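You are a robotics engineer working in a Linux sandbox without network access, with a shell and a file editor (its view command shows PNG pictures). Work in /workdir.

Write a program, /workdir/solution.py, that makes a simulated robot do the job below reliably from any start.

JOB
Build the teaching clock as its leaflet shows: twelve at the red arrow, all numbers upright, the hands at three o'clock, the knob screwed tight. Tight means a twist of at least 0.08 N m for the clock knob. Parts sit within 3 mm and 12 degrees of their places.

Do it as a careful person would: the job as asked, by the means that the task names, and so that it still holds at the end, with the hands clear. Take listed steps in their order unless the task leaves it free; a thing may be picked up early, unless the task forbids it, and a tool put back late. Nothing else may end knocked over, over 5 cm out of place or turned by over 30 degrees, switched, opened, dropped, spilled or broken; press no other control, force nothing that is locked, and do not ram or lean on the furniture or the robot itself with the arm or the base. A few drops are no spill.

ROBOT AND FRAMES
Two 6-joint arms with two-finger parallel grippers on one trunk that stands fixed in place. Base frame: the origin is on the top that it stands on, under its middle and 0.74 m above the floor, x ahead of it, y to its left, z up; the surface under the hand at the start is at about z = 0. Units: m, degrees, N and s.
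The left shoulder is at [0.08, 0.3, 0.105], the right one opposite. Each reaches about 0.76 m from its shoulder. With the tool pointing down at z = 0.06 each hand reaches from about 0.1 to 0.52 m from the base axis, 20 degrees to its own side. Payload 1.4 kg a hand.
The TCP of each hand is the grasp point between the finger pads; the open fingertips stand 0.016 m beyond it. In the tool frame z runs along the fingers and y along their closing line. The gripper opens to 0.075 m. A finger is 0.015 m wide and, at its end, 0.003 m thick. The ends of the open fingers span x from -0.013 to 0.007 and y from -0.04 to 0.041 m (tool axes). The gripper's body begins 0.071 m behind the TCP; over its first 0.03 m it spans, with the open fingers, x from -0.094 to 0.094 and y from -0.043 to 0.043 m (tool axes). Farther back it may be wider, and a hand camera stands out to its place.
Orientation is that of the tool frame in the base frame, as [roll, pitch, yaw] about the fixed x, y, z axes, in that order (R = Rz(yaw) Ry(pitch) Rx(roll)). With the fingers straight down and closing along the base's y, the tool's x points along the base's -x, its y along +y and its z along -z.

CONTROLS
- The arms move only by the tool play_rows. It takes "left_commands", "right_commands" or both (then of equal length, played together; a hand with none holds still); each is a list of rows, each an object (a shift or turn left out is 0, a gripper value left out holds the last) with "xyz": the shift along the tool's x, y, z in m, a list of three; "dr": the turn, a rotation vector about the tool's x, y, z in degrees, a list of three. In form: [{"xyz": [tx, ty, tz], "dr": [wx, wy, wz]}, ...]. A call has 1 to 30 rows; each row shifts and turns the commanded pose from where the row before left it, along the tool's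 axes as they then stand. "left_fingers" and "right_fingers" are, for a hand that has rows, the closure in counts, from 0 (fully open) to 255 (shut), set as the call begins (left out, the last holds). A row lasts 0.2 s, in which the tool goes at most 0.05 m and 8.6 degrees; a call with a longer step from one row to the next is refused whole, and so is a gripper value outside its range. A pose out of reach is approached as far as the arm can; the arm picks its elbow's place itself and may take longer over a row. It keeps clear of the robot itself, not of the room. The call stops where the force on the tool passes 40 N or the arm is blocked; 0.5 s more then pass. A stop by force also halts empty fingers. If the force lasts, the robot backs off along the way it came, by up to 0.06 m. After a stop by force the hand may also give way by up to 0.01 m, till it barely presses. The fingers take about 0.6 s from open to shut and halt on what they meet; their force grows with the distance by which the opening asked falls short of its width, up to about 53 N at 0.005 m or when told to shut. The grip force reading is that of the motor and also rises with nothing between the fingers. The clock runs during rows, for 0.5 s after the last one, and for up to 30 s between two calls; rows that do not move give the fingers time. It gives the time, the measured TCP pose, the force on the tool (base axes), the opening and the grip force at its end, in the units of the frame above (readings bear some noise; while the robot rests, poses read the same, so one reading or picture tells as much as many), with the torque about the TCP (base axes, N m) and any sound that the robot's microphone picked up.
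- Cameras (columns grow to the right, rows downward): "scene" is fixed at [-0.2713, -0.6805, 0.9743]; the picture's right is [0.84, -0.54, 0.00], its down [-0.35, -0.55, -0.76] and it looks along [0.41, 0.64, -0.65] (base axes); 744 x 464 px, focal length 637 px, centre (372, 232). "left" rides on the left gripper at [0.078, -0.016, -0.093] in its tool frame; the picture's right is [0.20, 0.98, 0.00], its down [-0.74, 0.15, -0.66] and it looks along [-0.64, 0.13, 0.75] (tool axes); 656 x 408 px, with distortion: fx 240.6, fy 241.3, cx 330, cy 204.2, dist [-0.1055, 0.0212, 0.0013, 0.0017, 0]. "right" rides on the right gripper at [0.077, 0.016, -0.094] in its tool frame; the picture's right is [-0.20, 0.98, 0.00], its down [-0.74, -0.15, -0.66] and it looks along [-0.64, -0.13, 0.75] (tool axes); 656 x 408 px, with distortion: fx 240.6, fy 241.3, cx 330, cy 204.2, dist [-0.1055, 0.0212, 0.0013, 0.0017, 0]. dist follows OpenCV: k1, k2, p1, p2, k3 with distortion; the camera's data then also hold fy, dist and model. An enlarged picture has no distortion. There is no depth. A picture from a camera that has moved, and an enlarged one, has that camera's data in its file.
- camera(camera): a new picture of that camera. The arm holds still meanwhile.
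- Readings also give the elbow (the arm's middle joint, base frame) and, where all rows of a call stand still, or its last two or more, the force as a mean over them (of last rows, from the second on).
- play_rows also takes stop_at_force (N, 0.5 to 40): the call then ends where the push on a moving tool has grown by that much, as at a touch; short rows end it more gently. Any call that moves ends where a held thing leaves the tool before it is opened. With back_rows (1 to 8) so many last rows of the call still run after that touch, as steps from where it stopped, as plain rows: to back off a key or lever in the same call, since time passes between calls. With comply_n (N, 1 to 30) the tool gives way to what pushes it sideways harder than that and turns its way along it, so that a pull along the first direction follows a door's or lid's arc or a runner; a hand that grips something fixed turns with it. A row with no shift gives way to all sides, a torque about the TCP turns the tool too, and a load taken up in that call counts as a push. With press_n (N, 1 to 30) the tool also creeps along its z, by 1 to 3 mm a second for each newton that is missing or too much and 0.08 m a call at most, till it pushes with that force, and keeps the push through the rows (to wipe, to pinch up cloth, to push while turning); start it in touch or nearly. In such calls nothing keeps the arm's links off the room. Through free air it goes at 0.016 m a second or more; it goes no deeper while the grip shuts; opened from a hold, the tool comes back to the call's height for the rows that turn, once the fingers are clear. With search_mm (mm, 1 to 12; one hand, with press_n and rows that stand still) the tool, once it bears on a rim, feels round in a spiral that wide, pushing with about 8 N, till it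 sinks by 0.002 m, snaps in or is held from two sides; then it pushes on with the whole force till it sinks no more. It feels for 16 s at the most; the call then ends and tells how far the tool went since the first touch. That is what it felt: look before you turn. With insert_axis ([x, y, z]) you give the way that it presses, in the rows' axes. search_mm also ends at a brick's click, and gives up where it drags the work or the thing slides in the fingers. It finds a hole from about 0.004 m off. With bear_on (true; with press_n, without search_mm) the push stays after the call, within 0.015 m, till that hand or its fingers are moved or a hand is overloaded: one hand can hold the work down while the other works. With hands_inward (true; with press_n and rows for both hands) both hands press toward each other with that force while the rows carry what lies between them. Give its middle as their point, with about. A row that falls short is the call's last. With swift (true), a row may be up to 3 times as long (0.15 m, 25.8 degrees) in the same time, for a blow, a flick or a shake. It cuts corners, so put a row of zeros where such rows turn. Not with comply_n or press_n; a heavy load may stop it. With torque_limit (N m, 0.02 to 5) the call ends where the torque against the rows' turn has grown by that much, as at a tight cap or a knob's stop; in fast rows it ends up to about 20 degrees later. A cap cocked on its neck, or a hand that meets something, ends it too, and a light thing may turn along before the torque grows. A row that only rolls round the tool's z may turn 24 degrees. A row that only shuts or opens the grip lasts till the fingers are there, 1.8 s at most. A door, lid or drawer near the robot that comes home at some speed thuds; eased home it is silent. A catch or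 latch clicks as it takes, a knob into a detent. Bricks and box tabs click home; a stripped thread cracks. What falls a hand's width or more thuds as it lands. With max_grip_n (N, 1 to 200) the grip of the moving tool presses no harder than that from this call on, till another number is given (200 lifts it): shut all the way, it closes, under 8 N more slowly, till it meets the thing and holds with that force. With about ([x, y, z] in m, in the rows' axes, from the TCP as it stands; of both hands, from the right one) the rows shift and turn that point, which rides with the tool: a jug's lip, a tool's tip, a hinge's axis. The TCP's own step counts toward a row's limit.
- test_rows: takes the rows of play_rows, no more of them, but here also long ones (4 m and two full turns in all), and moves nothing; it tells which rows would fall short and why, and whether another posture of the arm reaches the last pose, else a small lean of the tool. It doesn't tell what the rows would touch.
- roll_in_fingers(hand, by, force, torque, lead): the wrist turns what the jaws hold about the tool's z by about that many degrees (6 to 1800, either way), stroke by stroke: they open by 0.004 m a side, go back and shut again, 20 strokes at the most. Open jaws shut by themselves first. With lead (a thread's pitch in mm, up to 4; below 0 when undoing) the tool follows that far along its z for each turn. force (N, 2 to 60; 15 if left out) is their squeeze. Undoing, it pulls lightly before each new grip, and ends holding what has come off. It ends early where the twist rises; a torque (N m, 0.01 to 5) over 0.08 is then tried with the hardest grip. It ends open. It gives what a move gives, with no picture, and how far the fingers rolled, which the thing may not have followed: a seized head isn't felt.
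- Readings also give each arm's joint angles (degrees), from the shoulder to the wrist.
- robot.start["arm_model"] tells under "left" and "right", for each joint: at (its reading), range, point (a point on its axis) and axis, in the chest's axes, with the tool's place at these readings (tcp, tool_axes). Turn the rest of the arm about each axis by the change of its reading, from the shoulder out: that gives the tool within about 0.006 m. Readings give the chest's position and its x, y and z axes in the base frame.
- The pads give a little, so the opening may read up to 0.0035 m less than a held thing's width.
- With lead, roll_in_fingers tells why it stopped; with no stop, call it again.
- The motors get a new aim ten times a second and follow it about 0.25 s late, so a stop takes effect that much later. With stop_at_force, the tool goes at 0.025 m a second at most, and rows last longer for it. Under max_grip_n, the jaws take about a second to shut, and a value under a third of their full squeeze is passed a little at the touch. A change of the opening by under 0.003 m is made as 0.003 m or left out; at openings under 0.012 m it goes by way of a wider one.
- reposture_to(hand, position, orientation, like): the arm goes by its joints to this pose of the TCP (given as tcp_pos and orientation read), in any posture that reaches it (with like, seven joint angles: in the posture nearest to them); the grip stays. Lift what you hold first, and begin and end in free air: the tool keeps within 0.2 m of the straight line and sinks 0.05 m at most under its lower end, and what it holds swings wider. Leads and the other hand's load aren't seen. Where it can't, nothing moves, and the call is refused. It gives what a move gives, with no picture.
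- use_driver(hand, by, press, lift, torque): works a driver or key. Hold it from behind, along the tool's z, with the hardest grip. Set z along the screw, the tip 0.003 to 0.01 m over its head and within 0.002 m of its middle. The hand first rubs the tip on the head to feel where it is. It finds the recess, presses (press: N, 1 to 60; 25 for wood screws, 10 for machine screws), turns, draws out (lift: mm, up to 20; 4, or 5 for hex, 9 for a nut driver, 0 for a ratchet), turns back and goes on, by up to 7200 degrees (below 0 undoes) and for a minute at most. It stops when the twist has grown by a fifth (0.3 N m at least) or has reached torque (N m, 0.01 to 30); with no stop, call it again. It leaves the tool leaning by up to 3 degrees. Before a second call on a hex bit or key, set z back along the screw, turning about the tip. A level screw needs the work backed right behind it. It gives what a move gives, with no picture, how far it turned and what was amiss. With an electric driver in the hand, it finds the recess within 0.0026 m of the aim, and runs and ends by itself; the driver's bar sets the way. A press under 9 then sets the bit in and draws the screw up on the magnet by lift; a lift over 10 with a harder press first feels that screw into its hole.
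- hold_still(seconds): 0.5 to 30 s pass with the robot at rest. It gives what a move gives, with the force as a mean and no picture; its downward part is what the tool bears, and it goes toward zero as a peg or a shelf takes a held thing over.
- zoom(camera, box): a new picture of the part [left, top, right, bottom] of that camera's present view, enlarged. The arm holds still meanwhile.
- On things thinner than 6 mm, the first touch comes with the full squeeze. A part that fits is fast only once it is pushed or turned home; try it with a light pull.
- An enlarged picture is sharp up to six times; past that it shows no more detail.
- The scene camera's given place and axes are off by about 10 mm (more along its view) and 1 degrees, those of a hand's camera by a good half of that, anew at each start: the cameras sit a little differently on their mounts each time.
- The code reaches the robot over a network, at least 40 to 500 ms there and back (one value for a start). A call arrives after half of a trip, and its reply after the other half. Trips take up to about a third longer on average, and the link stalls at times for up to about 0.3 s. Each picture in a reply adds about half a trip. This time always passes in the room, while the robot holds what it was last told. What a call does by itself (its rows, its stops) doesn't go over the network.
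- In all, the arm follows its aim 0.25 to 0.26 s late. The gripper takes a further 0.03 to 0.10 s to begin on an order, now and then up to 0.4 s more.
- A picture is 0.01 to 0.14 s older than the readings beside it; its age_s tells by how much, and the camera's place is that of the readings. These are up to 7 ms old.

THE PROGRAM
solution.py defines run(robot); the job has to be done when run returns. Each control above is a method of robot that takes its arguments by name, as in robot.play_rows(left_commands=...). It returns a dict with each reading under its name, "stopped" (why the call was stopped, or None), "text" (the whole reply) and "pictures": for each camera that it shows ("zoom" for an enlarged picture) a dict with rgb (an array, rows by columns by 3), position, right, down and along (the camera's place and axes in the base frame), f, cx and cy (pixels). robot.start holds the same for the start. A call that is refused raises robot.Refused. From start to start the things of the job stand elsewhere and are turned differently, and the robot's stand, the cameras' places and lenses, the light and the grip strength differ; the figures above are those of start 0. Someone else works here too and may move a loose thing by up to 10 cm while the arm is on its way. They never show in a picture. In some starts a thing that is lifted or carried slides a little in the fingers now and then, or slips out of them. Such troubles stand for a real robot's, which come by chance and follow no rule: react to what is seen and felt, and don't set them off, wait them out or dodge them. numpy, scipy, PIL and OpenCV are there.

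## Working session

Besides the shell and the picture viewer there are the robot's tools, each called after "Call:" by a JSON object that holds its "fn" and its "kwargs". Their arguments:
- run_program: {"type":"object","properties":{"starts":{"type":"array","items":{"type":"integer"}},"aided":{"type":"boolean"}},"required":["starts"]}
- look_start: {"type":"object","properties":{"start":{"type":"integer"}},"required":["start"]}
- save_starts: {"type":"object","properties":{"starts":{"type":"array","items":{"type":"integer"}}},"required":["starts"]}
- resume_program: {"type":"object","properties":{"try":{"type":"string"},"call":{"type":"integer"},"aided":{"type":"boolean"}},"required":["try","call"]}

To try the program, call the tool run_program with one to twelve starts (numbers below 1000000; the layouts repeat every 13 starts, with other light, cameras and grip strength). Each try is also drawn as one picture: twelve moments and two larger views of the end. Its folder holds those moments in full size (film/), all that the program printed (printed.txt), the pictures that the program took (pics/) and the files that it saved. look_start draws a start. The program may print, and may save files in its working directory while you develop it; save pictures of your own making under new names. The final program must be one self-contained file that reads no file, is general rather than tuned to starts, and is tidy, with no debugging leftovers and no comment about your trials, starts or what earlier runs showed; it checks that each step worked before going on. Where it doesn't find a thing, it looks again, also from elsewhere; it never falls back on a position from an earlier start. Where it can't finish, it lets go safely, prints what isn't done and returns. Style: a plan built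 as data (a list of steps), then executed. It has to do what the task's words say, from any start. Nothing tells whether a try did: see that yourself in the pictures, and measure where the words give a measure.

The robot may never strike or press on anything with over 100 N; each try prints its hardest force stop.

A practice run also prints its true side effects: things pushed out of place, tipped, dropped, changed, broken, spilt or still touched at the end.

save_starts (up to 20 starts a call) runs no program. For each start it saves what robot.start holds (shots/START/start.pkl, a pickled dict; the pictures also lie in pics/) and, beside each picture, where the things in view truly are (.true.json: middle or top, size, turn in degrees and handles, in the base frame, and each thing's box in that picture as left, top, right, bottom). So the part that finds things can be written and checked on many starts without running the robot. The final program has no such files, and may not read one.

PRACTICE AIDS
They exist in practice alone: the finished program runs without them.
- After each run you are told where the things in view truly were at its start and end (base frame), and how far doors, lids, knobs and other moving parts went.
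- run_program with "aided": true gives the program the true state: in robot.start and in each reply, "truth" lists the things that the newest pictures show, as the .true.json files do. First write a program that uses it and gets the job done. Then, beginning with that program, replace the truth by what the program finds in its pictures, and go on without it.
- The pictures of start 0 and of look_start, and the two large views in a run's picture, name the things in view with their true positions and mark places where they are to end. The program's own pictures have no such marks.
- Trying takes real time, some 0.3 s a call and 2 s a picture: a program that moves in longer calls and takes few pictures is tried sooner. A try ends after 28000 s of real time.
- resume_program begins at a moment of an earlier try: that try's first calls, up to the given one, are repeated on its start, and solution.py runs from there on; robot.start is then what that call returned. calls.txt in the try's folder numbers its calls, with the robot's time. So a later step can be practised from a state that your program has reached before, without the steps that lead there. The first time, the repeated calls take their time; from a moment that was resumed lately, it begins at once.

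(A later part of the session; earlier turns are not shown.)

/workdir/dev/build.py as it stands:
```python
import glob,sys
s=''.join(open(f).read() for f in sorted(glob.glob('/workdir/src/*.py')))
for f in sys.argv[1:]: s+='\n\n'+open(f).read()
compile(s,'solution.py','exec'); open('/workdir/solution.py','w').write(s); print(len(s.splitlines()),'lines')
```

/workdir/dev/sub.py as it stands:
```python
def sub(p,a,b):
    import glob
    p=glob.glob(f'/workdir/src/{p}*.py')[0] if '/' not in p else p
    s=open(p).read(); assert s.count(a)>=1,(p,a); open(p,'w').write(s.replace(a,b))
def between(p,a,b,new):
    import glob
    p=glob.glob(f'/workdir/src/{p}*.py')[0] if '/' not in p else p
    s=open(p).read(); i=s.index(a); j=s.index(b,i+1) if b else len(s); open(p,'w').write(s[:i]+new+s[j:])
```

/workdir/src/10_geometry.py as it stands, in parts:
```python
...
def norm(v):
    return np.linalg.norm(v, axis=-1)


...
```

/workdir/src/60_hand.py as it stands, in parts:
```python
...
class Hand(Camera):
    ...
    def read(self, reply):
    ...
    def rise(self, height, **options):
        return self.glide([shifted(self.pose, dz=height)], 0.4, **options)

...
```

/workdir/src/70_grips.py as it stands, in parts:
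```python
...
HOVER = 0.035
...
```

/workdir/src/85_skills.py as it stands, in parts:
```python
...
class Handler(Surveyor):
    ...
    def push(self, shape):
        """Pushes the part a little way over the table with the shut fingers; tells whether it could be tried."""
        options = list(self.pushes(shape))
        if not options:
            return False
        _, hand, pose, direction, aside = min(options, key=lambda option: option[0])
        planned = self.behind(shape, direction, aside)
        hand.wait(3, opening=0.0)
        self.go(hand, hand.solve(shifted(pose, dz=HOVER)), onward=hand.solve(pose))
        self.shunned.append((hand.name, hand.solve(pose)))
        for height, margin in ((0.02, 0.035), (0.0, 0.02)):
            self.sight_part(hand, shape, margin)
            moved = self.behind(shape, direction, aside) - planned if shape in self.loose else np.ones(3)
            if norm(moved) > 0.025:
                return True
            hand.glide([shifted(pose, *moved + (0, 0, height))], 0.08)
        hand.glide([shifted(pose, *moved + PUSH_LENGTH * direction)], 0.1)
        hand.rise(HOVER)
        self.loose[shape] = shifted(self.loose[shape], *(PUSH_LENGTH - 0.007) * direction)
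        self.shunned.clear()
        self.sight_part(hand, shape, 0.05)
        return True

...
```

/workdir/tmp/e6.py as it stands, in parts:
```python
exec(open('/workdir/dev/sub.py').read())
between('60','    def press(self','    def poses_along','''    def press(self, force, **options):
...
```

Call:
{"fn": "run_program", "kwargs": {"starts": [4,3,0,22], "aided": true}}

```text
start 4: the program ran to its end; ended at 175 s after 105 calls; force stops 0; side effects: none; picture: runs/025_start4/film.png
truly, at the start (base frame, m): clock board middle [0.418, 0.078, 0.025], turned -24.0 degrees; number one block middle [0.63, -0.259, 0.013], turned -97.0 degrees; number two block middle [0.175, -0.255, 0.013], turned 113.0 degrees; number three block middle [0.645, 0.157, 0.013], turned -144.0 degrees; number four block middle [0.213, -0.18, 0.013], turned 104.0 degrees; number five block middle [0.446, -0.179, 0.013], turned 61.0 degrees; number six block middle [0.701, 0.043, 0.013], turned 147.0 degrees; number seven block middle [0.098, -0.142, 0.013], turned 161.0 degrees; number eight block middle [0.664, -0.082, 0.013], turned 74.0 degrees; number nine block middle [0.214, 0.017, 0.013], turned -150.0 degrees; number ten block middle [0.326, -0.173, 0.013], turned 106.0 degrees; number eleven block middle [0.025, -0.144, 0.013], turned -113.0 degrees; number twelve block middle [0.088, 0.024, 0.013], turned 45.0 degrees; hour hand middle [0.211, -0.071, 0.005], turned -177.0 degrees; minute hand middle [0.779, 0.078, 0.005], turned 13.0 degrees; clock knob middle [0.214, 0.196, 0.008], turned -13.0 degrees
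truly, at the end (base frame, m): clock board middle [0.418, 0.078, 0.025], turned -24.0 degrees; number one block middle [0.605, -0.233, 0.013], turned -94.0 degrees; number two block middle [0.175, -0.255, 0.013], turned 113.0 degrees; number three block middle [0.645, 0.157, 0.013], turned -144.0 degrees; number four block middle [0.213, -0.18, 0.013], turned 104.0 degrees; number five block middle [0.446, -0.179, 0.013], turned 61.0 degrees; number six block middle [0.701, 0.043, 0.013], turned 147.0 degrees; number eight block middle [0.594, -0.104, 0.013], turned 74.0 degrees; number nine block middle [0.214, 0.017, 0.013], turned -150.0 degrees; number ten block middle [0.326, -0.173, 0.013], turned 106.0 degrees; number twelve block middle [0.088, 0.024, 0.013], turned 45.0 degrees; minute hand middle [0.779, 0.078, 0.005], turned 13.0 degrees; clock knob middle [0.214, 0.196, 0.008], turned -13.0 degrees; long wall middle [0.91, -0.077, 0.041], turned 0.0 degrees; long divider middle [0.91, -0.035, 0.041], turned 0.0 degrees; long slotted rest middle [0.91, -0.035, 0.01], turned 0.0 degrees
105 calls 66 pics 32 cpu; []

start 3: the program ran to its end; ended at 292 s after 171 calls; force stops 0; side effects: none; picture: runs/025_start3/film.png
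truly, at the start (base frame, m): clock board middle [0.348, 0.153, 0.025], turned -71.0 degrees; number one block middle [0.35, -0.167, 0.013], turned 32.0 degrees; number two block middle [0.503, 0.379, 0.013], turned 62.0 degrees; number three block middle [0.146, -0.125, 0.013], turned -118.0 degrees; number four block middle [0.4, 0.374, 0.013], turned -76.0 degrees; number five block middle [0.11, 0.186, 0.013], turned 49.0 degrees; number six block middle [0.108, 0.051, 0.013], turned 69.0 degrees; number seven block middle [0.461, 0.524, 0.013], turned 18.0 degrees; number eight block middle [0.322, -0.058, 0.013], turned -173.0 degrees; number nine block middle [0.258, 0.422, 0.013], turned -54.0 degrees; number ten block middle [0.437, -0.114, 0.013], turned 178.0 degrees; number eleven block middle [0.306, 0.492, 0.013], turned -4.0 degrees; number twelve block middle [0.247, 0.613, 0.013], turned 98.0 degrees; hour hand middle [0.118, 0.407, 0.005], turned -105.0 degrees; minute hand middle [0.246, -0.132, 0.005], turned -68.0 degrees; clock knob middle [0.301, 0.351, 0.008], turned -59.0 degrees
truly, at the end (base frame, m): clock board middle [0.348, 0.153, 0.025], turned -71.0 degrees; number one block middle [0.35, -0.167, 0.013], turned 32.0 degrees; number two block middle [0.503, 0.379, 0.013], turned 62.0 degrees; number three block middle [0.146, -0.125, 0.013], turned -118.0 degrees; number four block middle [0.4, 0.374, 0.013], turned -76.0 degrees; number five block middle [0.11, 0.186, 0.013], turned 49.0 degrees; number six block middle [0.108, 0.051, 0.013], turned 69.0 degrees; number seven block middle [0.461, 0.524, 0.013], turned 18.0 degrees; number eight block middle [0.322, -0.058, 0.013], turned -173.0 degrees; number nine block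 middle [0.258, 0.422, 0.013], turned -54.0 degrees; number ten block middle [0.437, -0.114, 0.013], turned 178.0 degrees; number eleven block middle [0.306, 0.492, 0.013], turned -4.0 degrees; number twelve block middle [0.247, 0.613, 0.013], turned 98.0 degrees; hour hand middle [0.017, 0.451, 0.005], turned 36.0 degrees; minute hand middle [0.246, -0.132, 0.005], turned -68.0 degrees; clock knob middle [0.301, 0.351, 0.008], turned -59.0 degrees
171 calls 94 pics 49 cpu; []

start 0: the program ran to its end; ended at 140 s after 89 calls; force stops 0; side effects: none; picture: runs/025_start0/film.png
truly, at the start (base frame, m): clock board middle [0.305, 0.127, 0.025], turned -93.0 degrees; number one block middle [0.469, -0.209, 0.013], turned 0.0 degrees; number two block middle [0.133, 0.547, 0.013], turned -51.0 degrees; number three block middle [0.309, -0.056, 0.013], turned 125.0 degrees; number four block middle [0.387, 0.418, 0.013], turned -154.0 degrees; number five block middle [0.155, -0.052, 0.013], turned 23.0 degrees; number six block middle [0.284, -0.121, 0.013], turned -107.0 degrees; number seven block middle [0.14, 0.257, 0.013], turned -173.0 degrees; number eight block middle [0.061, 0.101, 0.013], turned -133.0 degrees; number nine block middle [0.347, 0.33, 0.013], turned 145.0 degrees; number ten block middle [0.154, -0.137, 0.013], turned 4.0 degrees; number twelve block middle [0.239, 0.614, 0.013], turned 82.0 degrees; minute hand middle [0.332, -0.255, 0.005], turned -132.0 degrees; clock knob middle [0.303, 0.56, 0.008], turned 8.0 degrees; long wall middle [0.257, -0.36, 0.041], turned -90.0 degrees; long divider middle [0.215, -0.36, 0.041], turned -90.0 degrees
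truly, at the end (base frame, m): clock board middle [0.305, 0.127, 0.025], turned -93.0 degrees; number two block middle [0.133, 0.547, 0.013], turned -51.0 degrees; number three block middle [0.309, -0.056, 0.013], turned 125.0 degrees; number four block middle [0.387, 0.418, 0.013], turned -154.0 degrees; number six block middle [0.284, -0.121, 0.013], turned -107.0 degrees; number seven block middle [0.14, 0.257, 0.013], turned -173.0 degrees; number eight block middle [0.061, 0.101, 0.013], turned -133.0 degrees; number nine block middle [0.347, 0.33, 0.013], turned 145.0 degrees; number eleven block middle [0.206, 0.52, 0.013], turned 84.0 degrees; hour hand middle [0.195, 0.443, 0.005], turned -63.0 degrees; minute hand middle [0.332, -0.255, 0.005], turned -132.0 degrees; clock knob middle [0.303, 0.56, 0.008], turned 8.0 degrees; long wall middle [0.173, -0.36, 0.041], turned -90.0 degrees; long divider middle [0.215, -0.36, 0.041], turned -90.0 degrees; long wall middle [0.257, -0.36, 0.041], turned -90.0 degrees; organizer base middle [0.235, -0.645, 0.047], turned -90.0 degrees
89 calls 58 pics 19 cpu; []

start 22: the program ran to its end; ended at 134 s after 80 calls; force stops 0; side effects: none; picture: runs/025_start22/film.png
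truly, at the start (base frame, m): clock board middle [0.344, -0.075, 0.025], turned -5.0 degrees; number one block middle [0.279, 0.129, 0.013], turned -122.0 degrees; number two block middle [0.736, -0.039, 0.013], turned -17.0 degrees; number three block middle [0.163, 0.132, 0.013], turned 100.0 degrees; number four block middle [0.453, 0.143, 0.013], turned 166.0 degrees; number five block middle [0.168, -0.116, 0.013], turned -40.0 degrees; number six block middle [0.359, 0.129, 0.013], turned 168.0 degrees; number seven block middle [0.598, 0.074, 0.013], turned -83.0 degrees; number eight block middle [0.08, -0.032, 0.013], turned -176.0 degrees; number nine block middle [0.794, 0.075, 0.013], turned -127.0 degrees; number ten block middle [0.232, 0.213, 0.013], turned -77.0 degrees; number eleven block middle [0.428, 0.228, 0.013], turned -117.0 degrees; number twelve block middle [0.553, 0.262, 0.013], turned 63.0 degrees; hour hand middle [0.545, 0.182, 0.005], turned 7.0 degrees; minute hand middle [0.031, 0.103, 0.005], turned 170.0 degrees; clock knob middle [0.566, -0.006, 0.008], turned 148.0 degrees
truly, at the end (base frame, m): clock board middle [0.344, -0.075, 0.025], turned -5.0 degrees; number one block middle [0.279, 0.129, 0.013], turned -122.0 degrees; number two block middle [0.736, -0.039, 0.013], turned -17.0 degrees; number three block middle [0.163, 0.132, 0.013], turned 100.0 degrees; number four block middle [0.453, 0.143, 0.013], turned 166.0 degrees; number five block middle [0.168, -0.116, 0.013], turned -40.0 degrees; number six block middle [0.359, 0.129, 0.013], turned 168.0 degrees; number seven block middle [0.598, 0.074, 0.013], turned -83.0 degrees; number eight block middle [0.08, -0.032, 0.013], turned -176.0 degrees; number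 nine block middle [0.794, 0.075, 0.013], turned -127.0 degrees; number ten block middle [0.232, 0.213, 0.013], turned -77.0 degrees; number eleven block middle [0.428, 0.228, 0.013], turned -117.0 degrees; number twelve block middle [0.553, 0.262, 0.013], turned 63.0 degrees; hour hand middle [0.545, 0.182, 0.005], turned 7.0 degrees; minute hand middle [0.07, 0.096, 0.005], turned 176.0 degrees; clock knob middle [0.566, -0.006, 0.008], turned 148.0 degrees
80 calls 51 pics 16 cpu; []
```

```bash
cd /workdir; for s in 4 3 0 22; do echo == $s; sed -n '/STEP drag hard/,$p' runs/025_start$s/trace.txt | grep -v "see_board\|recognise\|look " | cut -c1-200 | head -70; done
```

```text
== 4
[74] STEP drag hard clock 103.5 cpu 16.67
[74] HARD block 1 4.36 [ 63.2 -26.   -0.3]
[76] follow right 3 q [ 13.  51.  55.  43. 113. -69.] miss [-0.9  0.5  0.5]
[77] note block 1 err [ 4.2  0.5 -4.6] yaw 0 tilt 0 0
[78] glide right miss [ 0.7  0.2 -0.8] [ 0.1  0.1 -0. ] F [9.6 2.1 0.2]
[79] note block 1 err [ 4.7  1.2 -4.1] yaw 0 tilt 0 0
[80] glide right miss [ 2.8 -2.2  6.9] [-0.6 -1.2 -0.4] F [-2.  -0.3  2.8]
[81] glide right miss [ 7.5 -3.9  7.4] [-1.4 -2.5 -0.5] F [5.6 0.1 2.6]
[82] glide right miss [-0.3  1.8 -3.9] [0.4 0.6 0.4] F [5.2 2.  0.2]
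[84] note block 1 err [ 4.   0.8 -3.9] yaw 0 tilt 0 0
[84] push block 1 True [0.605, -0.233, 0.013] 0
[84] HARD block 3 inf [64.9 15.7 -0.4]
[84] push block 3 False [0.645, 0.157, 0.013] 0
[84] NO DRAG
[84] HARD block 6 inf [70.3  4.2 -0.2]
[84] push block 6 False [0.701, 0.043, 0.013] 0
[84] NO DRAG
[84] HARD block 8 5.04 [66.7 -8.3 -0.3]
[86] follow right 4 q [17. 53. 61. 20. 92. 97.] miss [-2.7  1.4 -0.9]
[87] note block 8 err [ 5.7 -2.5 -5.5] yaw -1 tilt 0 0
[88] glide right miss [-2.7  0.4 -1. ] [0.  0.8 0.1] F [-4.4 -0.3  0.5]
[89] note block 8 err [ 5.8 -2.4 -5.2] yaw -1 tilt 0 0
[90] glide right miss [3.9 2.  8.3] [ 0.9 -1.5  0.1] F [-1.1 -0.3  4.5]
[91] glide right miss [ 6.7  1.8 10.5] [ 1.1 -2.4 -0.1] F [5.6 1.3 2.1]
[92] glide right miss [-0.4  0.2 -4.7] [-0.3  1.   0.1] F [ 1.   0.2 -1.8]
[93] note block 8 err [ 4.4 -0.5 -3.5] yaw 0 tilt 0 0
[93] push block 8 True [0.629, -0.091, 0.013] 0
[93] HARD block 8 3.71 [63.3 -9.2 -0.3]
[95] follow right 4 q [  25.   51.   56.   38.   94. -101.] miss [-2.7 -2.4  0. ]
[97] note block 8 err [ 3.5  1.9 -4.3] yaw 0 tilt 1 0
[98] glide right miss [-1.1 -0.1 -0.7] [0.1 0.7 0. ] F [-0.3 -0.2  1.7]
[100] note block 8 err [ 3.4  2.4 -4.6] yaw 0 tilt 1 0
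[101] glide right miss [2.9 1.7 4.2] [ 0.5 -0.8  0. ] F [-0.1 -0.3  2.6]
[102] glide right miss [5.8 3.4 6.1] [ 0.5 -2.1  0.4] F [6.1 2.2 2.7]
[103] glide right miss [-3.3 -1.2 -5.7] [-0.4  1.   0.1] F [ 0.4 -0.4 -1.9]
[105] note block 8 err [ 3.4  2.4 -3.6] yaw 0 tilt 1 0
[105] push block 8 True [0.594, -0.104, 0.013] 0
[105] HARD minute hand inf [79.1  5.   0.2]
[105] push minute hand False [0.779, 0.078, 0.005] 0
[105] NO DRAG
== 3
[99] STEP drag hard clock 161.0 cpu 17.85
[100] follow right 2 q [63. 42. 59. 82. 56. 81.] miss [ 2.   0.2 -0.4]
[102] identify right missing ['block 5'] strangers [('orange', [-7.0, 15.0]), ('blue', [30.0, -27.0]), ('blue', [21.0, -28.0]), ('blue', [81.0, 56.0]), ('blue', [10.0, 18.0])]
[103] follow right 2 q [ 46.  -5. 111.  51. 127. -72.] miss [-0.8 -0.  -2. ]
[106] note minute hand err [-10.2  -4.    0.4] yaw 0 tilt 0 0
[106] identify right missing ['block 5'] strangers [('orange', [-7.0, 15.0]), ('blue', [30.0, -27.0]), ('blue', [21.0, -28.0]), ('blue', [81.0, 56.0]), ('blue', [10.0, 18.0]), ('blue', [20.0, -25.0])]
[107] follow right 3 q [ 35.  -7. 109.  67.  83.  22.] miss [-0.7 -0.1  1.4]
[109] note block 11 err [-19.6 -12.1  -1.2] yaw 172 tilt 0 0
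[109] identify right missing ['block 5'] strangers [('orange', [-7.0, 15.0]), ('blue', [30.0, -27.0]), ('blue', [21.0, -28.0]), ('blue', [81.0, 56.0]), ('blue', [10.0, 18.0]), ('blue', [20.0, -25.0])]
[110] follow right 2 q [ 1. 13. 89. 77. 68. 31.] miss [ 1.3 -2.  -2. ]
[111] identify right missing ['block 5'] strangers [('orange', [-7.0, 15.0]), ('blue', [30.0, -27.0]), ('blue', [21.0, -28.0]), ('blue', [81.0, 56.0]), ('blue', [10.0, 18.0]), ('blue', [20.0, -25.0])]
[112] follow right 4 q [-60. -22.  69.  81.  90.   0.] miss [-0.5  0.7  1.9]
[113] follow left 2 q [-30.  12.  55.  55.  85. 102.] miss [-1.8  1.2 -1.3]
[116] note block 11 err [-13.1   0.7  -0.2] yaw 1 tilt 1 0
[116] identify left missing ['block 5'] strangers [('orange', [-7.0, 15.0]), ('blue', [30.0, -27.0]), ('blue', [21.0, -28.0]), ('blue', [81.0, 56.0]), ('blue', [10.0, 18.0]), ('blue', [20.0, -25.0]), 
[117] follow left 2 q [-39.  35.  65.  38.  57.  91.] miss [-1.3  4.7  5.9]
[118] identify left missing ['block 5'] strangers [('orange', [-7.0, 15.0]), ('blue', [30.0, -27.0]), ('blue', [21.0, -28.0]), ('blue', [81.0, 56.0]), ('blue', [10.0, 18.0]), ('blue', [20.0, -25.0]), 
[118] HARD hour hand inf [ 8.3 41.3 -0.3]
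[121] follow left 3 q [-49. -24. 140.  70.  81. -80.] miss [ 0.5 -1.4 -1.1]
[122] note hour hand err [-16.5  -1.2  -0.3] yaw 1 tilt 0 0
[123] glide left miss [ 1.9 -0.3 -1.7] [0.1 0.  0.1] F [-1.8  0.9  1.3]
[124] note hour hand err [-16.6  -1.8  -0. ] yaw 1 tilt 1 0
[125] glide left miss [ 1.1 -0.9 -1.4] [0.1 0.  0.2] F [-0.9  0.6  0.3]
[126] glide left miss [ 1.6 -2.5 -1.2] [-0.7 -0.   0.2] F [-0.2 -2.3  0. ]
[127] glide left miss [ 1.9  0.3 -2.4] [ 0.3 -0.2 -0. ] F [-2.4 -0.2 -1.4]
[128] note hour hand err [-14.7  -1.8  -0.8] yaw 1 tilt 0 0
[128] push hour hand True [0.096, 0.423, 0.005] 0
[128] HARD hour hand inf [ 7.  41.1 -0.1]
[131] follow left 3 q [-70. -30. 141.  65. 104.  75.] miss [ 0.6  0.4 -1.3]
[132] note hour hand err [-17.1   0.9  -0.9] yaw 1 tilt 0 0
[133] glide left miss [-0.2 -0.3 -1.1] [-0.1 -0.3  0. ] F [1.8 0.7 1.1]
[134] note hour hand err [-18.1   0.8  -1.2] yaw 1 tilt 1 0
[135] glide left miss [-0.2 -1.1  0.3] [ 0.1 -0.1 -0. ] F [-0.2  0.2  0.5]
[136] glide left miss [ 1.9 -2.2  0. ] [-0.2 -0.6 -0.1] F [-2.3 -3.1  0.4]
[137] glide left miss [-0.6  0.  -1. ] [ 0.2  0.3 -0. ] F [ 0.   0.2 -2.1]
[138] note hour hand err [-15.6   0.5   1.3] yaw 1 tilt 0 0
[138] push hour hand True [0.068, 0.443, 0.005] 0
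[138] HARD hour hand inf [ 4.9 42.8  0.1]
[141] follow left 3 q [-90.   7. 123.  75.  93. -40.] miss [-0.   0.4  0.6]
[142] note hour hand err [-15.8  -2.1  -3.4] yaw 1 tilt 0 0
[143] glide left miss [-0.3 -0.3  1.8] [0.1 0.1 0.2] F [-0.5  0.8  0.9]
[144] note hour hand err [-15.3  -1.9  -4.2] yaw 1 tilt 0 0
[145] glide left miss [0.1 0.2 3.6] [-0.2  0.2 -0.1] F [-0.4  0.   5.3]
[146] glide left miss [-3.1 -4.   3.8] [-1.1  0.6 -0.4] F [-0.8  0.2  1.3]
[147] glide left miss [-0.2  1.3 -2.5] [ 0.6 -0.1  0.3] F [ 1.6  3.5 -0.3]
[148] see_part hour hand LOST
[148] push hour hand True [0.086, 0.441, 0.005] 0
[149] follow left 2 q [-52. -24. 123.  67. 122. -35.] miss [ 0.   1.5 -1.3]
[151] note hour hand err [-16.6   0.6   3.1] yaw 1 tilt 0 0
[151] identify left missing ['block 5'] strangers [('orange', [-7.0, 15.0]), ('blue', [30.0, -27.0]), ('blue', [21.0, -28.0]), ('blue', [81.0, 56.0]), ('blue', [10.0, 18.0]), ('blue', [20.0, -25.0]), 
[151] HARD hour hand inf [ 6.1 42.9  0.3]
[154] follow left 2 q [-65.   5. 123.  73.  94. -34.] miss [-1.3 -0.9  1.4]
[155] note hour hand err [-18.   -2.3   3.2] yaw 1 tilt 1 0
[156] glide left miss [-1.  -0.2 -0.1] [0.2 0.1 0. ] F [-0.4  0.   0.8]
[157] note hour hand err [-17.9  -2.7   2.6] yaw 1 tilt 1 0
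[158] glide left miss [-0.4 -0.6 -0.2] [0.2 0.1 0. ] F [-0.4 -0.4  0.7]
[159] glide left miss [ 0.7 -1.4 -1.8] [-0.1 -0.1  0.4] F [ 2.1  1.7 -0.7]
[160] glide left miss [ 0.1 -0.8 -3.2] [ 0.1 -0.  -0. ] F [ 0.1  1.3 -1.9]
[161] note hour hand err [-17.5  -3.    3.1] yaw 1 tilt 1 0
[161] push hour hand True [0.05, 0.454, 0.005] 0
[161] HARD hour hand inf [ 2.4 43.8  0.3]
[164] follow left 2 q [-82. -18. 134.  67.  87. -77.] miss [-0.1  0.2  0.4]
[165] note hour hand err [-16.5  -2.3   1.2] yaw 1 tilt 2 0
[166] glide left miss [-0.1  0.4  1.9] [-0.1  0.1  0. ] F [ 0.1 -0.3  1.1]
[167] note hour hand err [-15.3  -2.4   0.1] yaw 1 tilt 2 0
[168] glide left miss [0.2 0.9 2.2] [-0.1  0.1 -0.1] F [-0.4 -0.2  1.4]
[169] glide left miss [ 1.2  1.  -0.1] [ 0.2 -0.5  0.3] F [ 1.2 -1.9 -1.9]
[170] glide left miss [-0.5 -0.4  1. ] [ 0.1 -0.1  0. ] F [ 0.6 -1.5 -2.6]
[171] note hour hand err [-16.6  -1.8   2. ] yaw 1 tilt 2 0
[171] push hour hand True [0.017, 0.451, 0.005] 0
== 0
[84] STEP drag hard clock 125.8 cpu 15.76
[84] HARD block 7 3.26 [16.5 26.8 -0.5]
[86] follow right 2 q [-59. -22.  70.  80.  90.   0.] miss [ 1.   1.8 -1. ]
[88] follow left 2 q [ 37.   4. 127.  76.  86. -23.] miss [ 0.6 -2.   0.9]
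[89] note block 7 err [-6.7  1.9 -1.8] yaw 2 tilt 0 0
[89] push block 7 True [0.14, 0.257, 0.013] 0
[89] HARD block 7 inf [13.3 25.9 -0.1]
[89] push block 7 False [0.14, 0.257, 0.013] 0
[89] NO DRAG
== 22
[66] STEP drag hard clock 104.8 cpu 12.54
[66] HARD block 2 inf [72.9 -4.3 -0.4]
[66] push block 2 False [0.736, -0.039, 0.013] 0
[66] NO DRAG
[66] HARD block 9 inf [79.   6.9 -0.6]
[66] push block 9 False [0.794, 0.075, 0.013] 0
[66] NO DRAG
[66] HARD minute hand inf [ 2.7 13.1  0. ]
[69] follow left 4 q [-60. -12. 105.  75.  90.  -0.] miss [ 0.3 -0.4 -0.9]
[71] follow right 3 q [ 93.  39.  66.  74.  68. -65.] miss [-0.7  1.   0.3]
[73] note minute hand err [-10.4   1.5   1.7] yaw 0 tilt 0 0
[74] glide right miss [0.5 0.5 0.6] [ 0.1 -0.1 -0.1] F [1.  7.1 0.7]
[75] note minute hand err [-11.4   1.6   1.7] yaw 0 tilt 0 0
[76] glide right miss [0.5 0.5 0.8] [ 0.2 -0.1 -0.1] F [-0.1  6.9  1.1]
[77] glide right miss [-2.9  1.5 -0.5] [ 0.3  0.7 -0.3] F [-0.3  3.6  0.3]
[78] glide right miss [ 0.5 -0.1 -1.5] [-0.2 -0.   0.1] F [-0.6 -0.8 -0.8]
[80] note minute hand err [-8.6  0.3  2.9] yaw 0 tilt 0 0
[80] push minute hand True [0.07, 0.096, 0.005] 0
```

```bash
cd /workdir; cat > /tmp/e.py <<'EOF'
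exec(open('/workdir/dev/sub.py').read())
sub('85','''            if norm(moved) > 0.025:
                return True
''','''            if norm(moved) > 0.025:
                hand.rise(HOVER - height)
                return True
''')
EOF
python /tmp/e.py; python dev/build.py dev/rec.py
```

```text
2838 lines
```

Call:
{"fn": "run_program", "kwargs": {"starts": [2,5,6,7,8,10,11,12], "aided": true}}

```text
start 2: the program ran to its end; ended at 2033 s after 1233 calls; force stops 0; side effects: none; picture: runs/026_start2/film.png
truly, at the start (base frame, m): clock board middle [0.375, 0.122, 0.025], turned -43.0 degrees; number one block middle [0.129, 0.023, 0.013], turned -34.0 degrees; number two block middle [0.682, 0.292, 0.013], turned -35.0 degrees; number three block middle [0.139, -0.175, 0.013], turned -47.0 degrees; number four block middle [0.345, 0.35, 0.013], turned -9.0 degrees; number five block middle [0.183, -0.004, 0.013], turned 45.0 degrees; number six block middle [0.146, -0.051, 0.013], turned 158.0 degrees; number seven block middle [0.578, 0.229, 0.013], turned 27.0 degrees; number eight block middle [0.265, -0.05, 0.013], turned 81.0 degrees; number nine block middle [0.469, 0.355, 0.013], turned 163.0 degrees; number ten block middle [0.27, 0.31, 0.013], turned -11.0 degrees; number eleven block middle [0.437, 0.297, 0.013], turned -64.0 degrees; number twelve block middle [0.504, 0.464, 0.013], turned -112.0 degrees; hour hand middle [0.405, 0.487, 0.005], turned 150.0 degrees; minute hand middle [0.079, -0.08, 0.005], turned -131.0 degrees; clock knob middle [0.436, 0.419, 0.008], turned 113.0 degrees
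truly, at the end (base frame, m): clock board middle [0.375, 0.122, 0.025], turned -43.0 degrees; number one block middle [0.465, 0.151, 0.022], turned -43.0 degrees; number two block middle [0.467, 0.101, 0.022], turned -43.0 degrees; number three block middle [0.445, 0.058, 0.022], turned -42.0 degrees; number four block middle [0.403, 0.031, 0.022], turned -43.0 degrees; number five block middle [0.354, 0.029, 0.022], turned -43.0 degrees; number six block middle [0.31, 0.052, 0.022], turned -43.0 degrees; number seven block middle [0.284, 0.093, 0.022], turned -43.0 degrees; number eight block middle [0.282, 0.143, 0.022], turned -43.0 degrees; number nine block middle [0.305, 0.187, 0.022], turned -43.0 degrees; number ten block middle [0.346, 0.213, 0.022], turned -42.0 degrees; number eleven block middle [0.437, 0.297, 0.013], turned -64.0 degrees; number twelve block middle [0.439, 0.192, 0.022], turned -43.0 degrees; hour hand middle [0.387, 0.111, 0.024], turned -132.0 degrees; minute hand middle [0.394, 0.141, 0.033], turned -45.0 degrees; clock knob middle [0.375, 0.122, 0.048], turned 13.0 degrees
Not done: put the block 11 in its place (the block 11 can't be taken)
1233 calls 664 pics 156 cpu; ['111:the left arm does not get there: no free way', "345:the block 11 can't be taken", "419:the block 11 can't be taken", "493:the block 11 can't be taken", "567:the block 11 can't be taken", "637:the block 11 can't be taken", "732:the block 11 can't be taken", "806:the block 11 can't be taken", "880:the block 11 can't be taken", "954:the block 11 can't be taken", "1028:the block 11 can't be taken"]

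start 5: the program ran to its end; ended at 844 s after 549 calls; force stops 0; side effects: none; picture: runs/026_start5/film.png
truly, at the start (base frame, m): clock board middle [0.289, 0.383, 0.025], turned -86.0 degrees; number one block middle [0.322, 0.142, 0.013], turned 49.0 degrees; number two block middle [0.379, 0.646, 0.013], turned -46.0 degrees; number three block middle [0.218, 0.197, 0.013], turned 55.0 degrees; number four block middle [0.255, 0.751, 0.013], turned 31.0 degrees; number five block middle [0.475, 0.197, 0.013], turned -51.0 degrees; number six block middle [0.445, 0.057, 0.013], turned -35.0 degrees; number seven block middle [0.281, 0.573, 0.013], turned -152.0 degrees; number eight block middle [0.323, 0.209, 0.013], turned 72.0 degrees; number nine block middle [0.042, 0.438, 0.013], turned -110.0 degrees; number ten block middle [0.364, -0.015, 0.013], turned -55.0 degrees; number eleven block middle [0.501, 0.512, 0.013], turned 31.0 degrees; number twelve block middle [0.37, 0.581, 0.013], turned 74.0 degrees; hour hand middle [0.089, 0.549, 0.005], turned 176.0 degrees; minute hand middle [0.24, 0.008, 0.005], turned -101.0 degrees; clock knob middle [0.385, 0.806, 0.008], turned -46.0 degrees
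truly, at the end (base frame, m): clock board middle [0.285, 0.394, 0.025], turned -92.0 degrees; number one block middle [0.365, 0.344, 0.022], turned -92.0 degrees; number two block middle [0.33, 0.31, 0.022], turned -91.0 degrees; number three block middle [0.282, 0.299, 0.022], turned -92.0 degrees; number four block middle [0.234, 0.313, 0.022], turned -92.0 degrees; number five block middle [0.2, 0.349, 0.022], turned -92.0 degrees; number six block middle [0.19, 0.397, 0.022], turned -92.0 degrees; number seven block middle [0.204, 0.443, 0.022], turned -91.0 degrees; number eight block middle [0.24, 0.477, 0.022], turned -92.0 degrees; number nine block middle [0.288, 0.488, 0.022], turned -92.0 degrees; number ten block middle [0.335, 0.474, 0.022], turned -92.0 degrees; number eleven block middle [0.369, 0.438, 0.022], turned -92.0 degrees; number twelve block middle [0.38, 0.391, 0.022], turned -92.0 degrees; hour hand middle [0.285, 0.378, 0.024], turned 178.0 degrees; minute hand middle [0.311, 0.39, 0.033], turned -98.0 degrees; clock knob middle [0.285, 0.394, 0.048], turned 58.0 degrees
549 calls 222 pics 39 cpu; ['276:the left arm does not get there: no free way']

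start 6: the program ran to its end; ended at 736 s after 474 calls; force stops 0; side effects: none; picture: runs/026_start6/film.png
truly, at the start (base frame, m): clock board middle [0.35, 0.378, 0.025], turned -85.0 degrees; number one block middle [0.159, 0.265, 0.013], turned 91.0 degrees; number two block middle [0.116, 0.462, 0.013], turned 119.0 degrees; number three block middle [0.445, 0.133, 0.013], turned 28.0 degrees; number four block middle [0.072, 0.669, 0.013], turned 93.0 degrees; number five block middle [0.137, 0.071, 0.013], turned 77.0 degrees; number six block middle [0.323, 0.199, 0.013], turned 158.0 degrees; number seven block middle [0.264, 0.709, 0.013], turned 99.0 degrees; number eight block middle [0.258, 0.162, 0.013], turned -145.0 degrees; number nine block middle [0.446, 0.658, 0.013], turned -173.0 degrees; number ten block middle [0.152, 0.36, 0.013], turned 116.0 degrees; number eleven block middle [0.188, 0.802, 0.013], turned 104.0 degrees; number twelve block middle [0.271, 0.636, 0.013], turned 151.0 degrees; hour hand middle [0.194, 0.564, 0.005], turned 168.0 degrees; minute hand middle [0.288, 0.063, 0.005], turned -59.0 degrees; clock knob middle [0.296, 0.551, 0.008], turned -7.0 degrees
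truly, at the end (base frame, m): clock board middle [0.35, 0.379, 0.025], turned -86.0 degrees; number one block middle [0.436, 0.338, 0.022], turned -85.0 degrees; number two block middle [0.404, 0.302, 0.022], turned -86.0 degrees; number three block middle [0.357, 0.284, 0.022], turned -86.0 degrees; number four block middle [0.308, 0.294, 0.022], turned -85.0 degrees; number five block middle [0.272, 0.326, 0.022], turned -85.0 degrees; number six block middle [0.255, 0.372, 0.022], turned -86.0 degrees; number seven block middle [0.265, 0.421, 0.022], turned -86.0 degrees; number eight block middle [0.296, 0.457, 0.022], turned -86.0 degrees; number nine block middle [0.343, 0.474, 0.022], turned -86.0 degrees; number ten block middle [0.39, 0.465, 0.022], turned -86.0 degrees; number eleven block middle [0.428, 0.433, 0.022], turned -86.0 degrees; number twelve block middle [0.445, 0.387, 0.022], turned -86.0 degrees; hour hand middle [0.351, 0.363, 0.024], turned -176.0 degrees; minute hand middle [0.377, 0.379, 0.033], turned -91.0 degrees; clock knob middle [0.35, 0.379, 0.048], turned -132.0 degrees
474 calls 189 pics 32 cpu; ['257:the left arm does not get there: no free way']

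start 7: the program ran to its end; ended at 870 s after 621 calls; force stops 0; side effects: none; picture: runs/026_start7/film.png
truly, at the start (base frame, m): clock board middle [0.307, 0.156, 0.025], turned -136.0 degrees; number one block middle [0.017, 0.129, 0.013], turned 156.0 degrees; number two block middle [0.458, 0.397, 0.013], turned 61.0 degrees; number three block middle [0.045, -0.125, 0.013], turned -103.0 degrees; number four block middle [0.615, 0.379, 0.013], turned -74.0 degrees; number five block middle [-0.049, 0.079, 0.013], turned 160.0 degrees; number six block middle [0.131, 0.221, 0.013], turned 56.0 degrees; number seven block middle [0.162, 0.281, 0.013], turned 125.0 degrees; number eight block middle [0.208, -0.008, 0.013], turned -5.0 degrees; number nine block middle [0.312, 0.582, 0.013], turned 33.0 degrees; number ten block middle [0.153, 0.063, 0.013], turned -170.0 degrees; number eleven block middle [0.47, 0.288, 0.013], turned 22.0 degrees; hour hand middle [0.235, 0.501, 0.005], turned 90.0 degrees; minute hand middle [0.099, -0.046, 0.005], turned -125.0 degrees; clock knob middle [0.343, 0.358, 0.008], turned 168.0 degrees; teaching clock leaflet middle [0.59, 0.057, 0.133], turned -133.0 degrees
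truly, at the end (base frame, m): clock board middle [0.308, 0.156, 0.025], turned -138.0 degrees; number one block middle [0.329, 0.064, 0.022], turned -138.0 degrees; number two block middle [0.28, 0.066, 0.022], turned -137.0 degrees; number three block middle [0.237, 0.092, 0.022], turned -137.0 degrees; number four block middle [0.215, 0.136, 0.022], turned -138.0 degrees; number five block middle [0.218, 0.186, 0.022], turned -137.0 degrees; number six block middle [0.244, 0.227, 0.022], turned -136.0 degrees; number seven block middle [0.288, 0.249, 0.022], turned -138.0 degrees; number eight block middle [0.337, 0.248, 0.022], turned -137.0 degrees; number nine block middle [0.379, 0.221, 0.022], turned -138.0 degrees; number ten block middle [0.401, 0.176, 0.022], turned -138.0 degrees; number eleven block middle [0.4, 0.128, 0.022], turned -138.0 degrees; number twelve block middle [0.372, 0.086, 0.022], turned -138.0 degrees; hour hand middle [0.296, 0.145, 0.024], turned 133.0 degrees; minute hand middle [0.326, 0.136, 0.033], turned -140.0 degrees; clock knob middle [0.308, 0.156, 0.048], turned 67.0 degrees
621 calls 250 pics 51 cpu; ['74:the right arm does not get there: no free way', '75:the right arm does not get there: no free way', '76:the left arm does not get there: no free way', '77:the right arm does not get there: no free way', '129:the left arm does not get there: no free way', '205:the block 3 does not come over its place', '321:the left arm does not get there: no free way', '322:the left arm does not get there: no free way', '323:the left arm does not get there: no free way']

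start 8: the program ran to its end; ended at 723 s after 475 calls; force stops 0; side effects: none; picture: runs/026_start8/film.png
truly, at the start (base frame, m): clock board middle [0.361, 0.171, 0.025], turned -96.0 degrees; number one block middle [0.058, -0.1, 0.013], turned 29.0 degrees; number two block middle [0.122, 0.114, 0.013], turned -153.0 degrees; number three block middle [0.379, -0.015, 0.013], turned 38.0 degrees; number four block middle [0.235, 0.463, 0.013], turned 20.0 degrees; number five block middle [0.183, 0.266, 0.013], turned 102.0 degrees; number six block middle [0.094, 0.014, 0.013], turned 121.0 degrees; number eight block middle [0.461, -0.067, 0.013], turned -124.0 degrees; number nine block middle [0.257, 0.558, 0.013], turned -104.0 degrees; number ten block middle [0.31, -0.021, 0.013], turned -176.0 degrees; number eleven block middle [0.492, 0.348, 0.013], turned 165.0 degrees; number twelve block middle [0.36, 0.435, 0.013], turned 11.0 degrees; hour hand middle [0.248, 0.372, 0.005], turned -24.0 degrees; minute hand middle [0.148, -0.116, 0.005], turned -69.0 degrees; clock knob middle [0.428, 0.367, 0.008], turned 143.0 degrees; long wall middle [0.307, -0.31, 0.041], turned -90.0 degrees
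truly, at the end (base frame, m): clock board middle [0.362, 0.172, 0.025], turned -97.0 degrees; number one block middle [0.438, 0.115, 0.022], turned -97.0 degrees; number two block middle [0.399, 0.084, 0.022], turned -96.0 degrees; number three block middle [0.35, 0.078, 0.022], turned -97.0 degrees; number four block middle [0.305, 0.096, 0.022], turned -97.0 degrees; number five block middle [0.274, 0.135, 0.022], turned -97.0 degrees; number six block middle [0.267, 0.184, 0.022], turned -97.0 degrees; number seven block middle [0.286, 0.229, 0.022], turned -97.0 degrees; number eight block middle [0.324, 0.259, 0.022], turned -98.0 degrees; number nine block middle [0.374, 0.265, 0.022], turned -97.0 degrees; number ten block middle [0.419, 0.247, 0.022], turned -97.0 degrees; number eleven block middle [0.449, 0.209, 0.022], turned -97.0 degrees; number twelve block middle [0.456, 0.161, 0.022], turned -97.0 degrees; hour hand middle [0.36, 0.156, 0.024], turned 174.0 degrees; minute hand middle [0.389, 0.167, 0.033], turned -99.0 degrees; clock knob middle [0.362, 0.172, 0.048], turned 16.0 degrees
475 calls 186 pics 32 cpu; ['169:the left arm was stopped: out of reach', '172:the left arm does not get there: no free way', '173:the left arm does not get there: no free way']

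start 10: the program ran to its end; ended at 819 s after 530 calls; force stops 0; side effects: none; picture: runs/026_start10/film.png
truly, at the start (base frame, m): clock board middle [0.345, -0.009, 0.025], turned -93.0 degrees; number one block middle [0.151, -0.017, 0.013], turned -112.0 degrees; number two block middle [0.281, 0.312, 0.013], turned 176.0 degrees; number three block middle [0.405, -0.197, 0.013], turned -35.0 degrees; number four block middle [0.184, 0.355, 0.013], turned 49.0 degrees; number five block middle [0.428, -0.261, 0.013], turned 52.0 degrees; number seven block middle [0.266, 0.436, 0.013], turned 152.0 degrees; number eight block middle [0.036, -0.123, 0.013], turned -143.0 degrees; number nine block middle [0.369, 0.158, 0.013], turned 158.0 degrees; number ten block middle [0.488, -0.23, 0.013], turned 165.0 degrees; number eleven block middle [0.334, 0.26, 0.013], turned 82.0 degrees; number twelve block middle [0.109, 0.093, 0.013], turned -12.0 degrees; hour hand middle [0.223, 0.191, 0.005], turned -125.0 degrees; minute hand middle [0.213, -0.263, 0.005], turned -97.0 degrees; clock knob middle [0.537, 0.321, 0.008], turned 54.0 degrees; long wall middle [0.307, -0.51, 0.041], turned -90.0 degrees
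truly, at the end (base frame, m): clock board middle [0.346, -0.007, 0.025], turned -94.0 degrees; number one block middle [0.425, -0.061, 0.022], turned -94.0 degrees; number two block middle [0.387, -0.092, 0.022], turned -93.0 degrees; number three block middle [0.339, -0.101, 0.022], turned -94.0 degrees; number four block middle [0.294, -0.085, 0.022], turned -94.0 degrees; number five block middle [0.26, -0.048, 0.022], turned -93.0 degrees; number six block middle [0.252, 0.0, 0.022], turned -93.0 degrees; number seven block middle [0.268, 0.047, 0.022], turned -95.0 degrees; number eight block middle [0.304, 0.079, 0.022], turned -94.0 degrees; number nine block middle [0.353, 0.088, 0.022], turned -94.0 degrees; number ten block middle [0.399, 0.072, 0.022], turned -94.0 degrees; number eleven block middle [0.431, 0.035, 0.022], turned -94.0 degrees; number twelve block middle [0.441, -0.013, 0.022], turned -94.0 degrees; hour hand middle [0.345, -0.023, 0.024], turned 178.0 degrees; minute hand middle [0.373, -0.009, 0.033], turned -95.0 degrees; clock knob middle [0.346, -0.007, 0.048], turned 147.0 degrees
530 calls 208 pics 33 cpu; ['224:the left arm does not get there: stopped in row 6 (right han']

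start 11: the program ran to its end; ended at 772 s after 513 calls; force stops 0; side effects: none; picture: runs/026_start11/film.png
truly, at the start (base frame, m): clock board middle [0.302, 0.157, 0.025], turned -97.0 degrees; number one block middle [0.166, -0.042, 0.013], turned 64.0 degrees; number two block middle [0.41, 0.548, 0.013], turned 119.0 degrees; number three block middle [0.33, -0.093, 0.013], turned 15.0 degrees; number four block middle [0.361, 0.496, 0.013], turned -86.0 degrees; number five block middle [0.251, -0.094, 0.013], turned -77.0 degrees; number six block middle [0.494, -0.185, 0.013], turned -11.0 degrees; number seven block middle [0.492, 0.434, 0.013], turned 153.0 degrees; number eight block middle [0.112, -0.125, 0.013], turned -81.0 degrees; number nine block middle [0.508, 0.326, 0.013], turned 66.0 degrees; number ten block middle [0.528, -0.08, 0.013], turned -126.0 degrees; number eleven block middle [0.38, 0.359, 0.013], turned 71.0 degrees; number twelve block middle [0.084, 0.546, 0.013], turned -156.0 degrees; hour hand middle [0.159, 0.53, 0.005], turned -178.0 degrees; minute hand middle [0.217, -0.173, 0.005], turned -109.0 degrees; clock knob middle [0.258, 0.455, 0.008], turned -87.0 degrees
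truly, at the end (base frame, m): clock board middle [0.303, 0.157, 0.025], turned -98.0 degrees; number one block middle [0.377, 0.098, 0.022], turned -99.0 degrees; number two block middle [0.338, 0.069, 0.022], turned -98.0 degrees; number three block middle [0.29, 0.063, 0.022], turned -98.0 degrees; number four block middle [0.244, 0.083, 0.022], turned -98.0 degrees; number five block middle [0.215, 0.122, 0.022], turned -98.0 degrees; number six block middle [0.208, 0.171, 0.022], turned -98.0 degrees; number seven block middle [0.228, 0.216, 0.022], turned -98.0 degrees; number eight block middle [0.267, 0.245, 0.022], turned -97.0 degrees; number nine block middle [0.316, 0.251, 0.022], turned -98.0 degrees; number ten block middle [0.362, 0.232, 0.022], turned -98.0 degrees; number eleven block middle [0.391, 0.193, 0.022], turned -98.0 degrees; number twelve block middle [0.396, 0.143, 0.022], turned -98.0 degrees; hour hand middle [0.301, 0.14, 0.024], turned 172.0 degrees; minute hand middle [0.329, 0.151, 0.033], turned -103.0 degrees; clock knob middle [0.303, 0.157, 0.048], turned 164.0 degrees
513 calls 213 pics 45 cpu; ['285:the block 10 is out of reach', '294:the block 10 is out of reach']

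start 12: the program ran to its end; ended at 899 s after 474 calls; force stops 0; side effects: none; picture: runs/026_start12/film.png
truly, at the start (base frame, m): clock board middle [0.342, 0.18, 0.025], turned -93.0 degrees; number one block middle [0.26, -0.047, 0.013], turned -146.0 degrees; number two block middle [0.162, 0.261, 0.013], turned -155.0 degrees; number three block middle [0.465, 0.008, 0.013], turned -24.0 degrees; number four block middle [0.445, 0.442, 0.013], turned -166.0 degrees; number five block middle [0.129, 0.169, 0.013], turned 117.0 degrees; number six block middle [0.058, -0.071, 0.013], turned 27.0 degrees; number eight block middle [0.452, -0.068, 0.013], turned 3.0 degrees; number nine block middle [0.306, 0.528, 0.013], turned -123.0 degrees; number ten block middle [0.468, -0.155, 0.013], turned 139.0 degrees; number eleven block middle [0.206, 0.452, 0.013], turned 169.0 degrees; hour hand middle [0.318, 0.428, 0.005], turned 37.0 degrees; minute hand middle [0.215, -0.133, 0.005], turned -121.0 degrees; clock knob middle [0.514, 0.53, 0.008], turned -101.0 degrees; long wall middle [0.307, -0.31, 0.041], turned -90.0 degrees; long divider middle [0.265, -0.31, 0.041], turned -90.0 degrees
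truly, at the end (base frame, m): clock board middle [0.341, 0.181, 0.025], turned -93.0 degrees; number one block middle [0.42, 0.129, 0.022], turned -93.0 degrees; number two block middle [0.384, 0.096, 0.022], turned -93.0 degrees; number three block middle [0.336, 0.086, 0.022], turned -94.0 degrees; number four block middle [0.289, 0.101, 0.022], turned -93.0 degrees; number five block middle [0.256, 0.137, 0.022], turned -93.0 degrees; number six block middle [0.247, 0.186, 0.022], turned -93.0 degrees; number seven block middle [0.261, 0.233, 0.022], turned -94.0 degrees; number eight block middle [0.299, 0.265, 0.022], turned -93.0 degrees; number nine block middle [0.347, 0.275, 0.022], turned -94.0 degrees; number ten block middle [0.393, 0.26, 0.022], turned -93.0 degrees; number eleven block middle [0.426, 0.224, 0.022], turned -93.0 degrees; number twelve block middle [0.436, 0.176, 0.022], turned -93.0 degrees; hour hand middle [0.34, 0.164, 0.024], turned 178.0 degrees; minute hand middle [0.368, 0.177, 0.033], turned -98.0 degrees; clock knob middle [0.341, 0.181, 0.048], turned -156.0 degrees
474 calls 188 pics 35 cpu; []
```

```bash
cd /workdir; ls runs/026_start2 | head; sed -n '/STEP put the block 11/,$p' runs/026_start2/trace.txt | grep -v "see_board\|look " | cut -c1-180 | head -40; grep "block 11\|block 10" runs/026_start2/trace.txt | head -12
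```

```text
calls.txt
cases.pkl
film
film.png
log.pkl
pics
printed.txt
room.pkl
solution.py
trace.txt
[274] STEP put the block 11 in its place clock 400.0 cpu 23.64
[274] PICK block 11 left width 27.0 cost 1.87
[275] follow left 3 q [-20.  18. 109.  48.  60.  99.] miss [0.7 1.2 0.4]
[276] see_part block 11 LOST
[277] identify left missing ['block 11'] strangers [('grey', [13.0, -46.0])]
[278] follow left 3 q [-60. -22.  70.  80.  90.   0.] miss [-0.1 -0.4 -0. ]
[280] recognise blue [42.6 30.1] ('block 11', 1.72, 0.96)
[280] note block 11 err [-6.7  6.5 -1.1] yaw -141 tilt 180 0
[280] identify scene missing [] strangers [('grey', [13.0, -46.0])]
[280] PICK block 11 left width 27.0 cost 1.87
[281] follow left 3 q [-20.  18. 110.  48.  60.  98.] miss [-1.4  2.1 -0.7]
[282] see_part block 11 LOST
[283] identify left missing ['block 11'] strangers [('grey', [13.0, -46.0])]
[284] follow left 3 q [-60. -22.  70.  80.  90.   0.] miss [ 0.1 -0.9 -0.6]
[286] recognise blue [42.6 30.1] ('block 11', 1.72, 0.96)
[286] note block 11 err [-6.4  6.6 -1.4] yaw -129 tilt 180 0
[286] identify scene missing [] strangers [('grey', [13.0, -46.0])]
[286] PICK block 11 left width 27.0 cost 1.87
[287] follow left 3 q [-20.  18. 109.  48.  60.  99.] miss [-0.5 -0.1 -0.6]
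[288] see_part block 11 LOST
[289] identify left missing ['block 11'] strangers [('grey', [13.0, -46.0])]
[290] follow left 3 q [-60. -22.  70.  80.  90.   0.] miss [-0.2 -2.   0.4]
[292] recognise blue [42.6 30.1] ('block 11', 1.74, 0.98)
[292] note block 11 err [-6.9  6.4 -0.9] yaw -150 tilt 180 0
[292] identify scene missing [] strangers [('grey', [13.0, -46.0])]
[292] PICK block 11 left width 27.0 cost 1.87
[293] follow left 3 q [-20.  18. 109.  48.  60.  97.] miss [-2.4  1.7 -2.3]
[294] see_part block 11 LOST
[295] identify left missing ['block 11'] strangers [('grey', [13.0, -46.0])]
[296] follow left 3 q [-59. -22.  70.  80.  91.   1.] miss [ 1.9  0.3 -0.6]
[298] recognise blue [42.6 30.1] ('block 11', 1.71, 0.95)
[298] note block 11 err [-7.   6.3 -0.7] yaw -164 tilt 180 0
[298] identify scene missing [] strangers [('grey', [13.0, -46.0])]
[298] PICK block 11 left width 27.0 cost 1.86
[299] follow left 3 q [-20.  17. 110.  48.  60.  99.] miss [-1.9 -1.1 -0.1]
[300] see_part block 11 LOST
[301] identify left missing ['block 11'] strangers [('grey', [13.0, -46.0])]
[302] follow left 3 q [-60. -22.  70.  80.  90.   0.] miss [ 0.2 -0.4 -1. ]
[304] recognise blue [42.6 30.1] ('block 11', 1.72, 0.96)
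[304] note block 11 err [-6.5  6.6 -1.3] yaw -132 tilt 180 0
[48] identify right missing ['block 1', 'block 3', 'block 4', 'block 5', 'block 6', 'block 9', 'block 10', 'block 11', 'block 12', 'hour hand', 'minute hand', 'knob'] strangers []
[51] recognise blue [42.6 30. ] ('block 11', 1.75, 0.99)
[51] note block 11 err [-5.7  6.7 -1.3] yaw -145 tilt 180 0
[58] identify scene missing ['block 4', 'block 9', 'block 10', 'block 12', 'hour hand', 'knob'] strangers [('grey', [34.0, -15.0]), ('grey', [13.0, -46.0])]
[61] recognise green [26.1 31.5] ('block 10', 1.94, 0.99)
[61] note block 10 err [-8.3  5.5 -3.7] yaw 2 tilt 0 0
[257] STEP put the block 10 in its place clock 379.6 cpu 22.88
[257] PICK block 10 left width 31.18 cost 0.0
[259] note block 10 err [-5.7  4.7 -2.9] yaw 1 tilt 0 0
[261] note block 10 err [-5.5  4.2 -3.2] yaw 1 tilt 0 0
[274] see_seated block 10 [-0.5 -0.2 -1.8 -0.1  0.2 -0.1]
[274] STEP put the block 11 in its place clock 400.0 cpu 23.64
```

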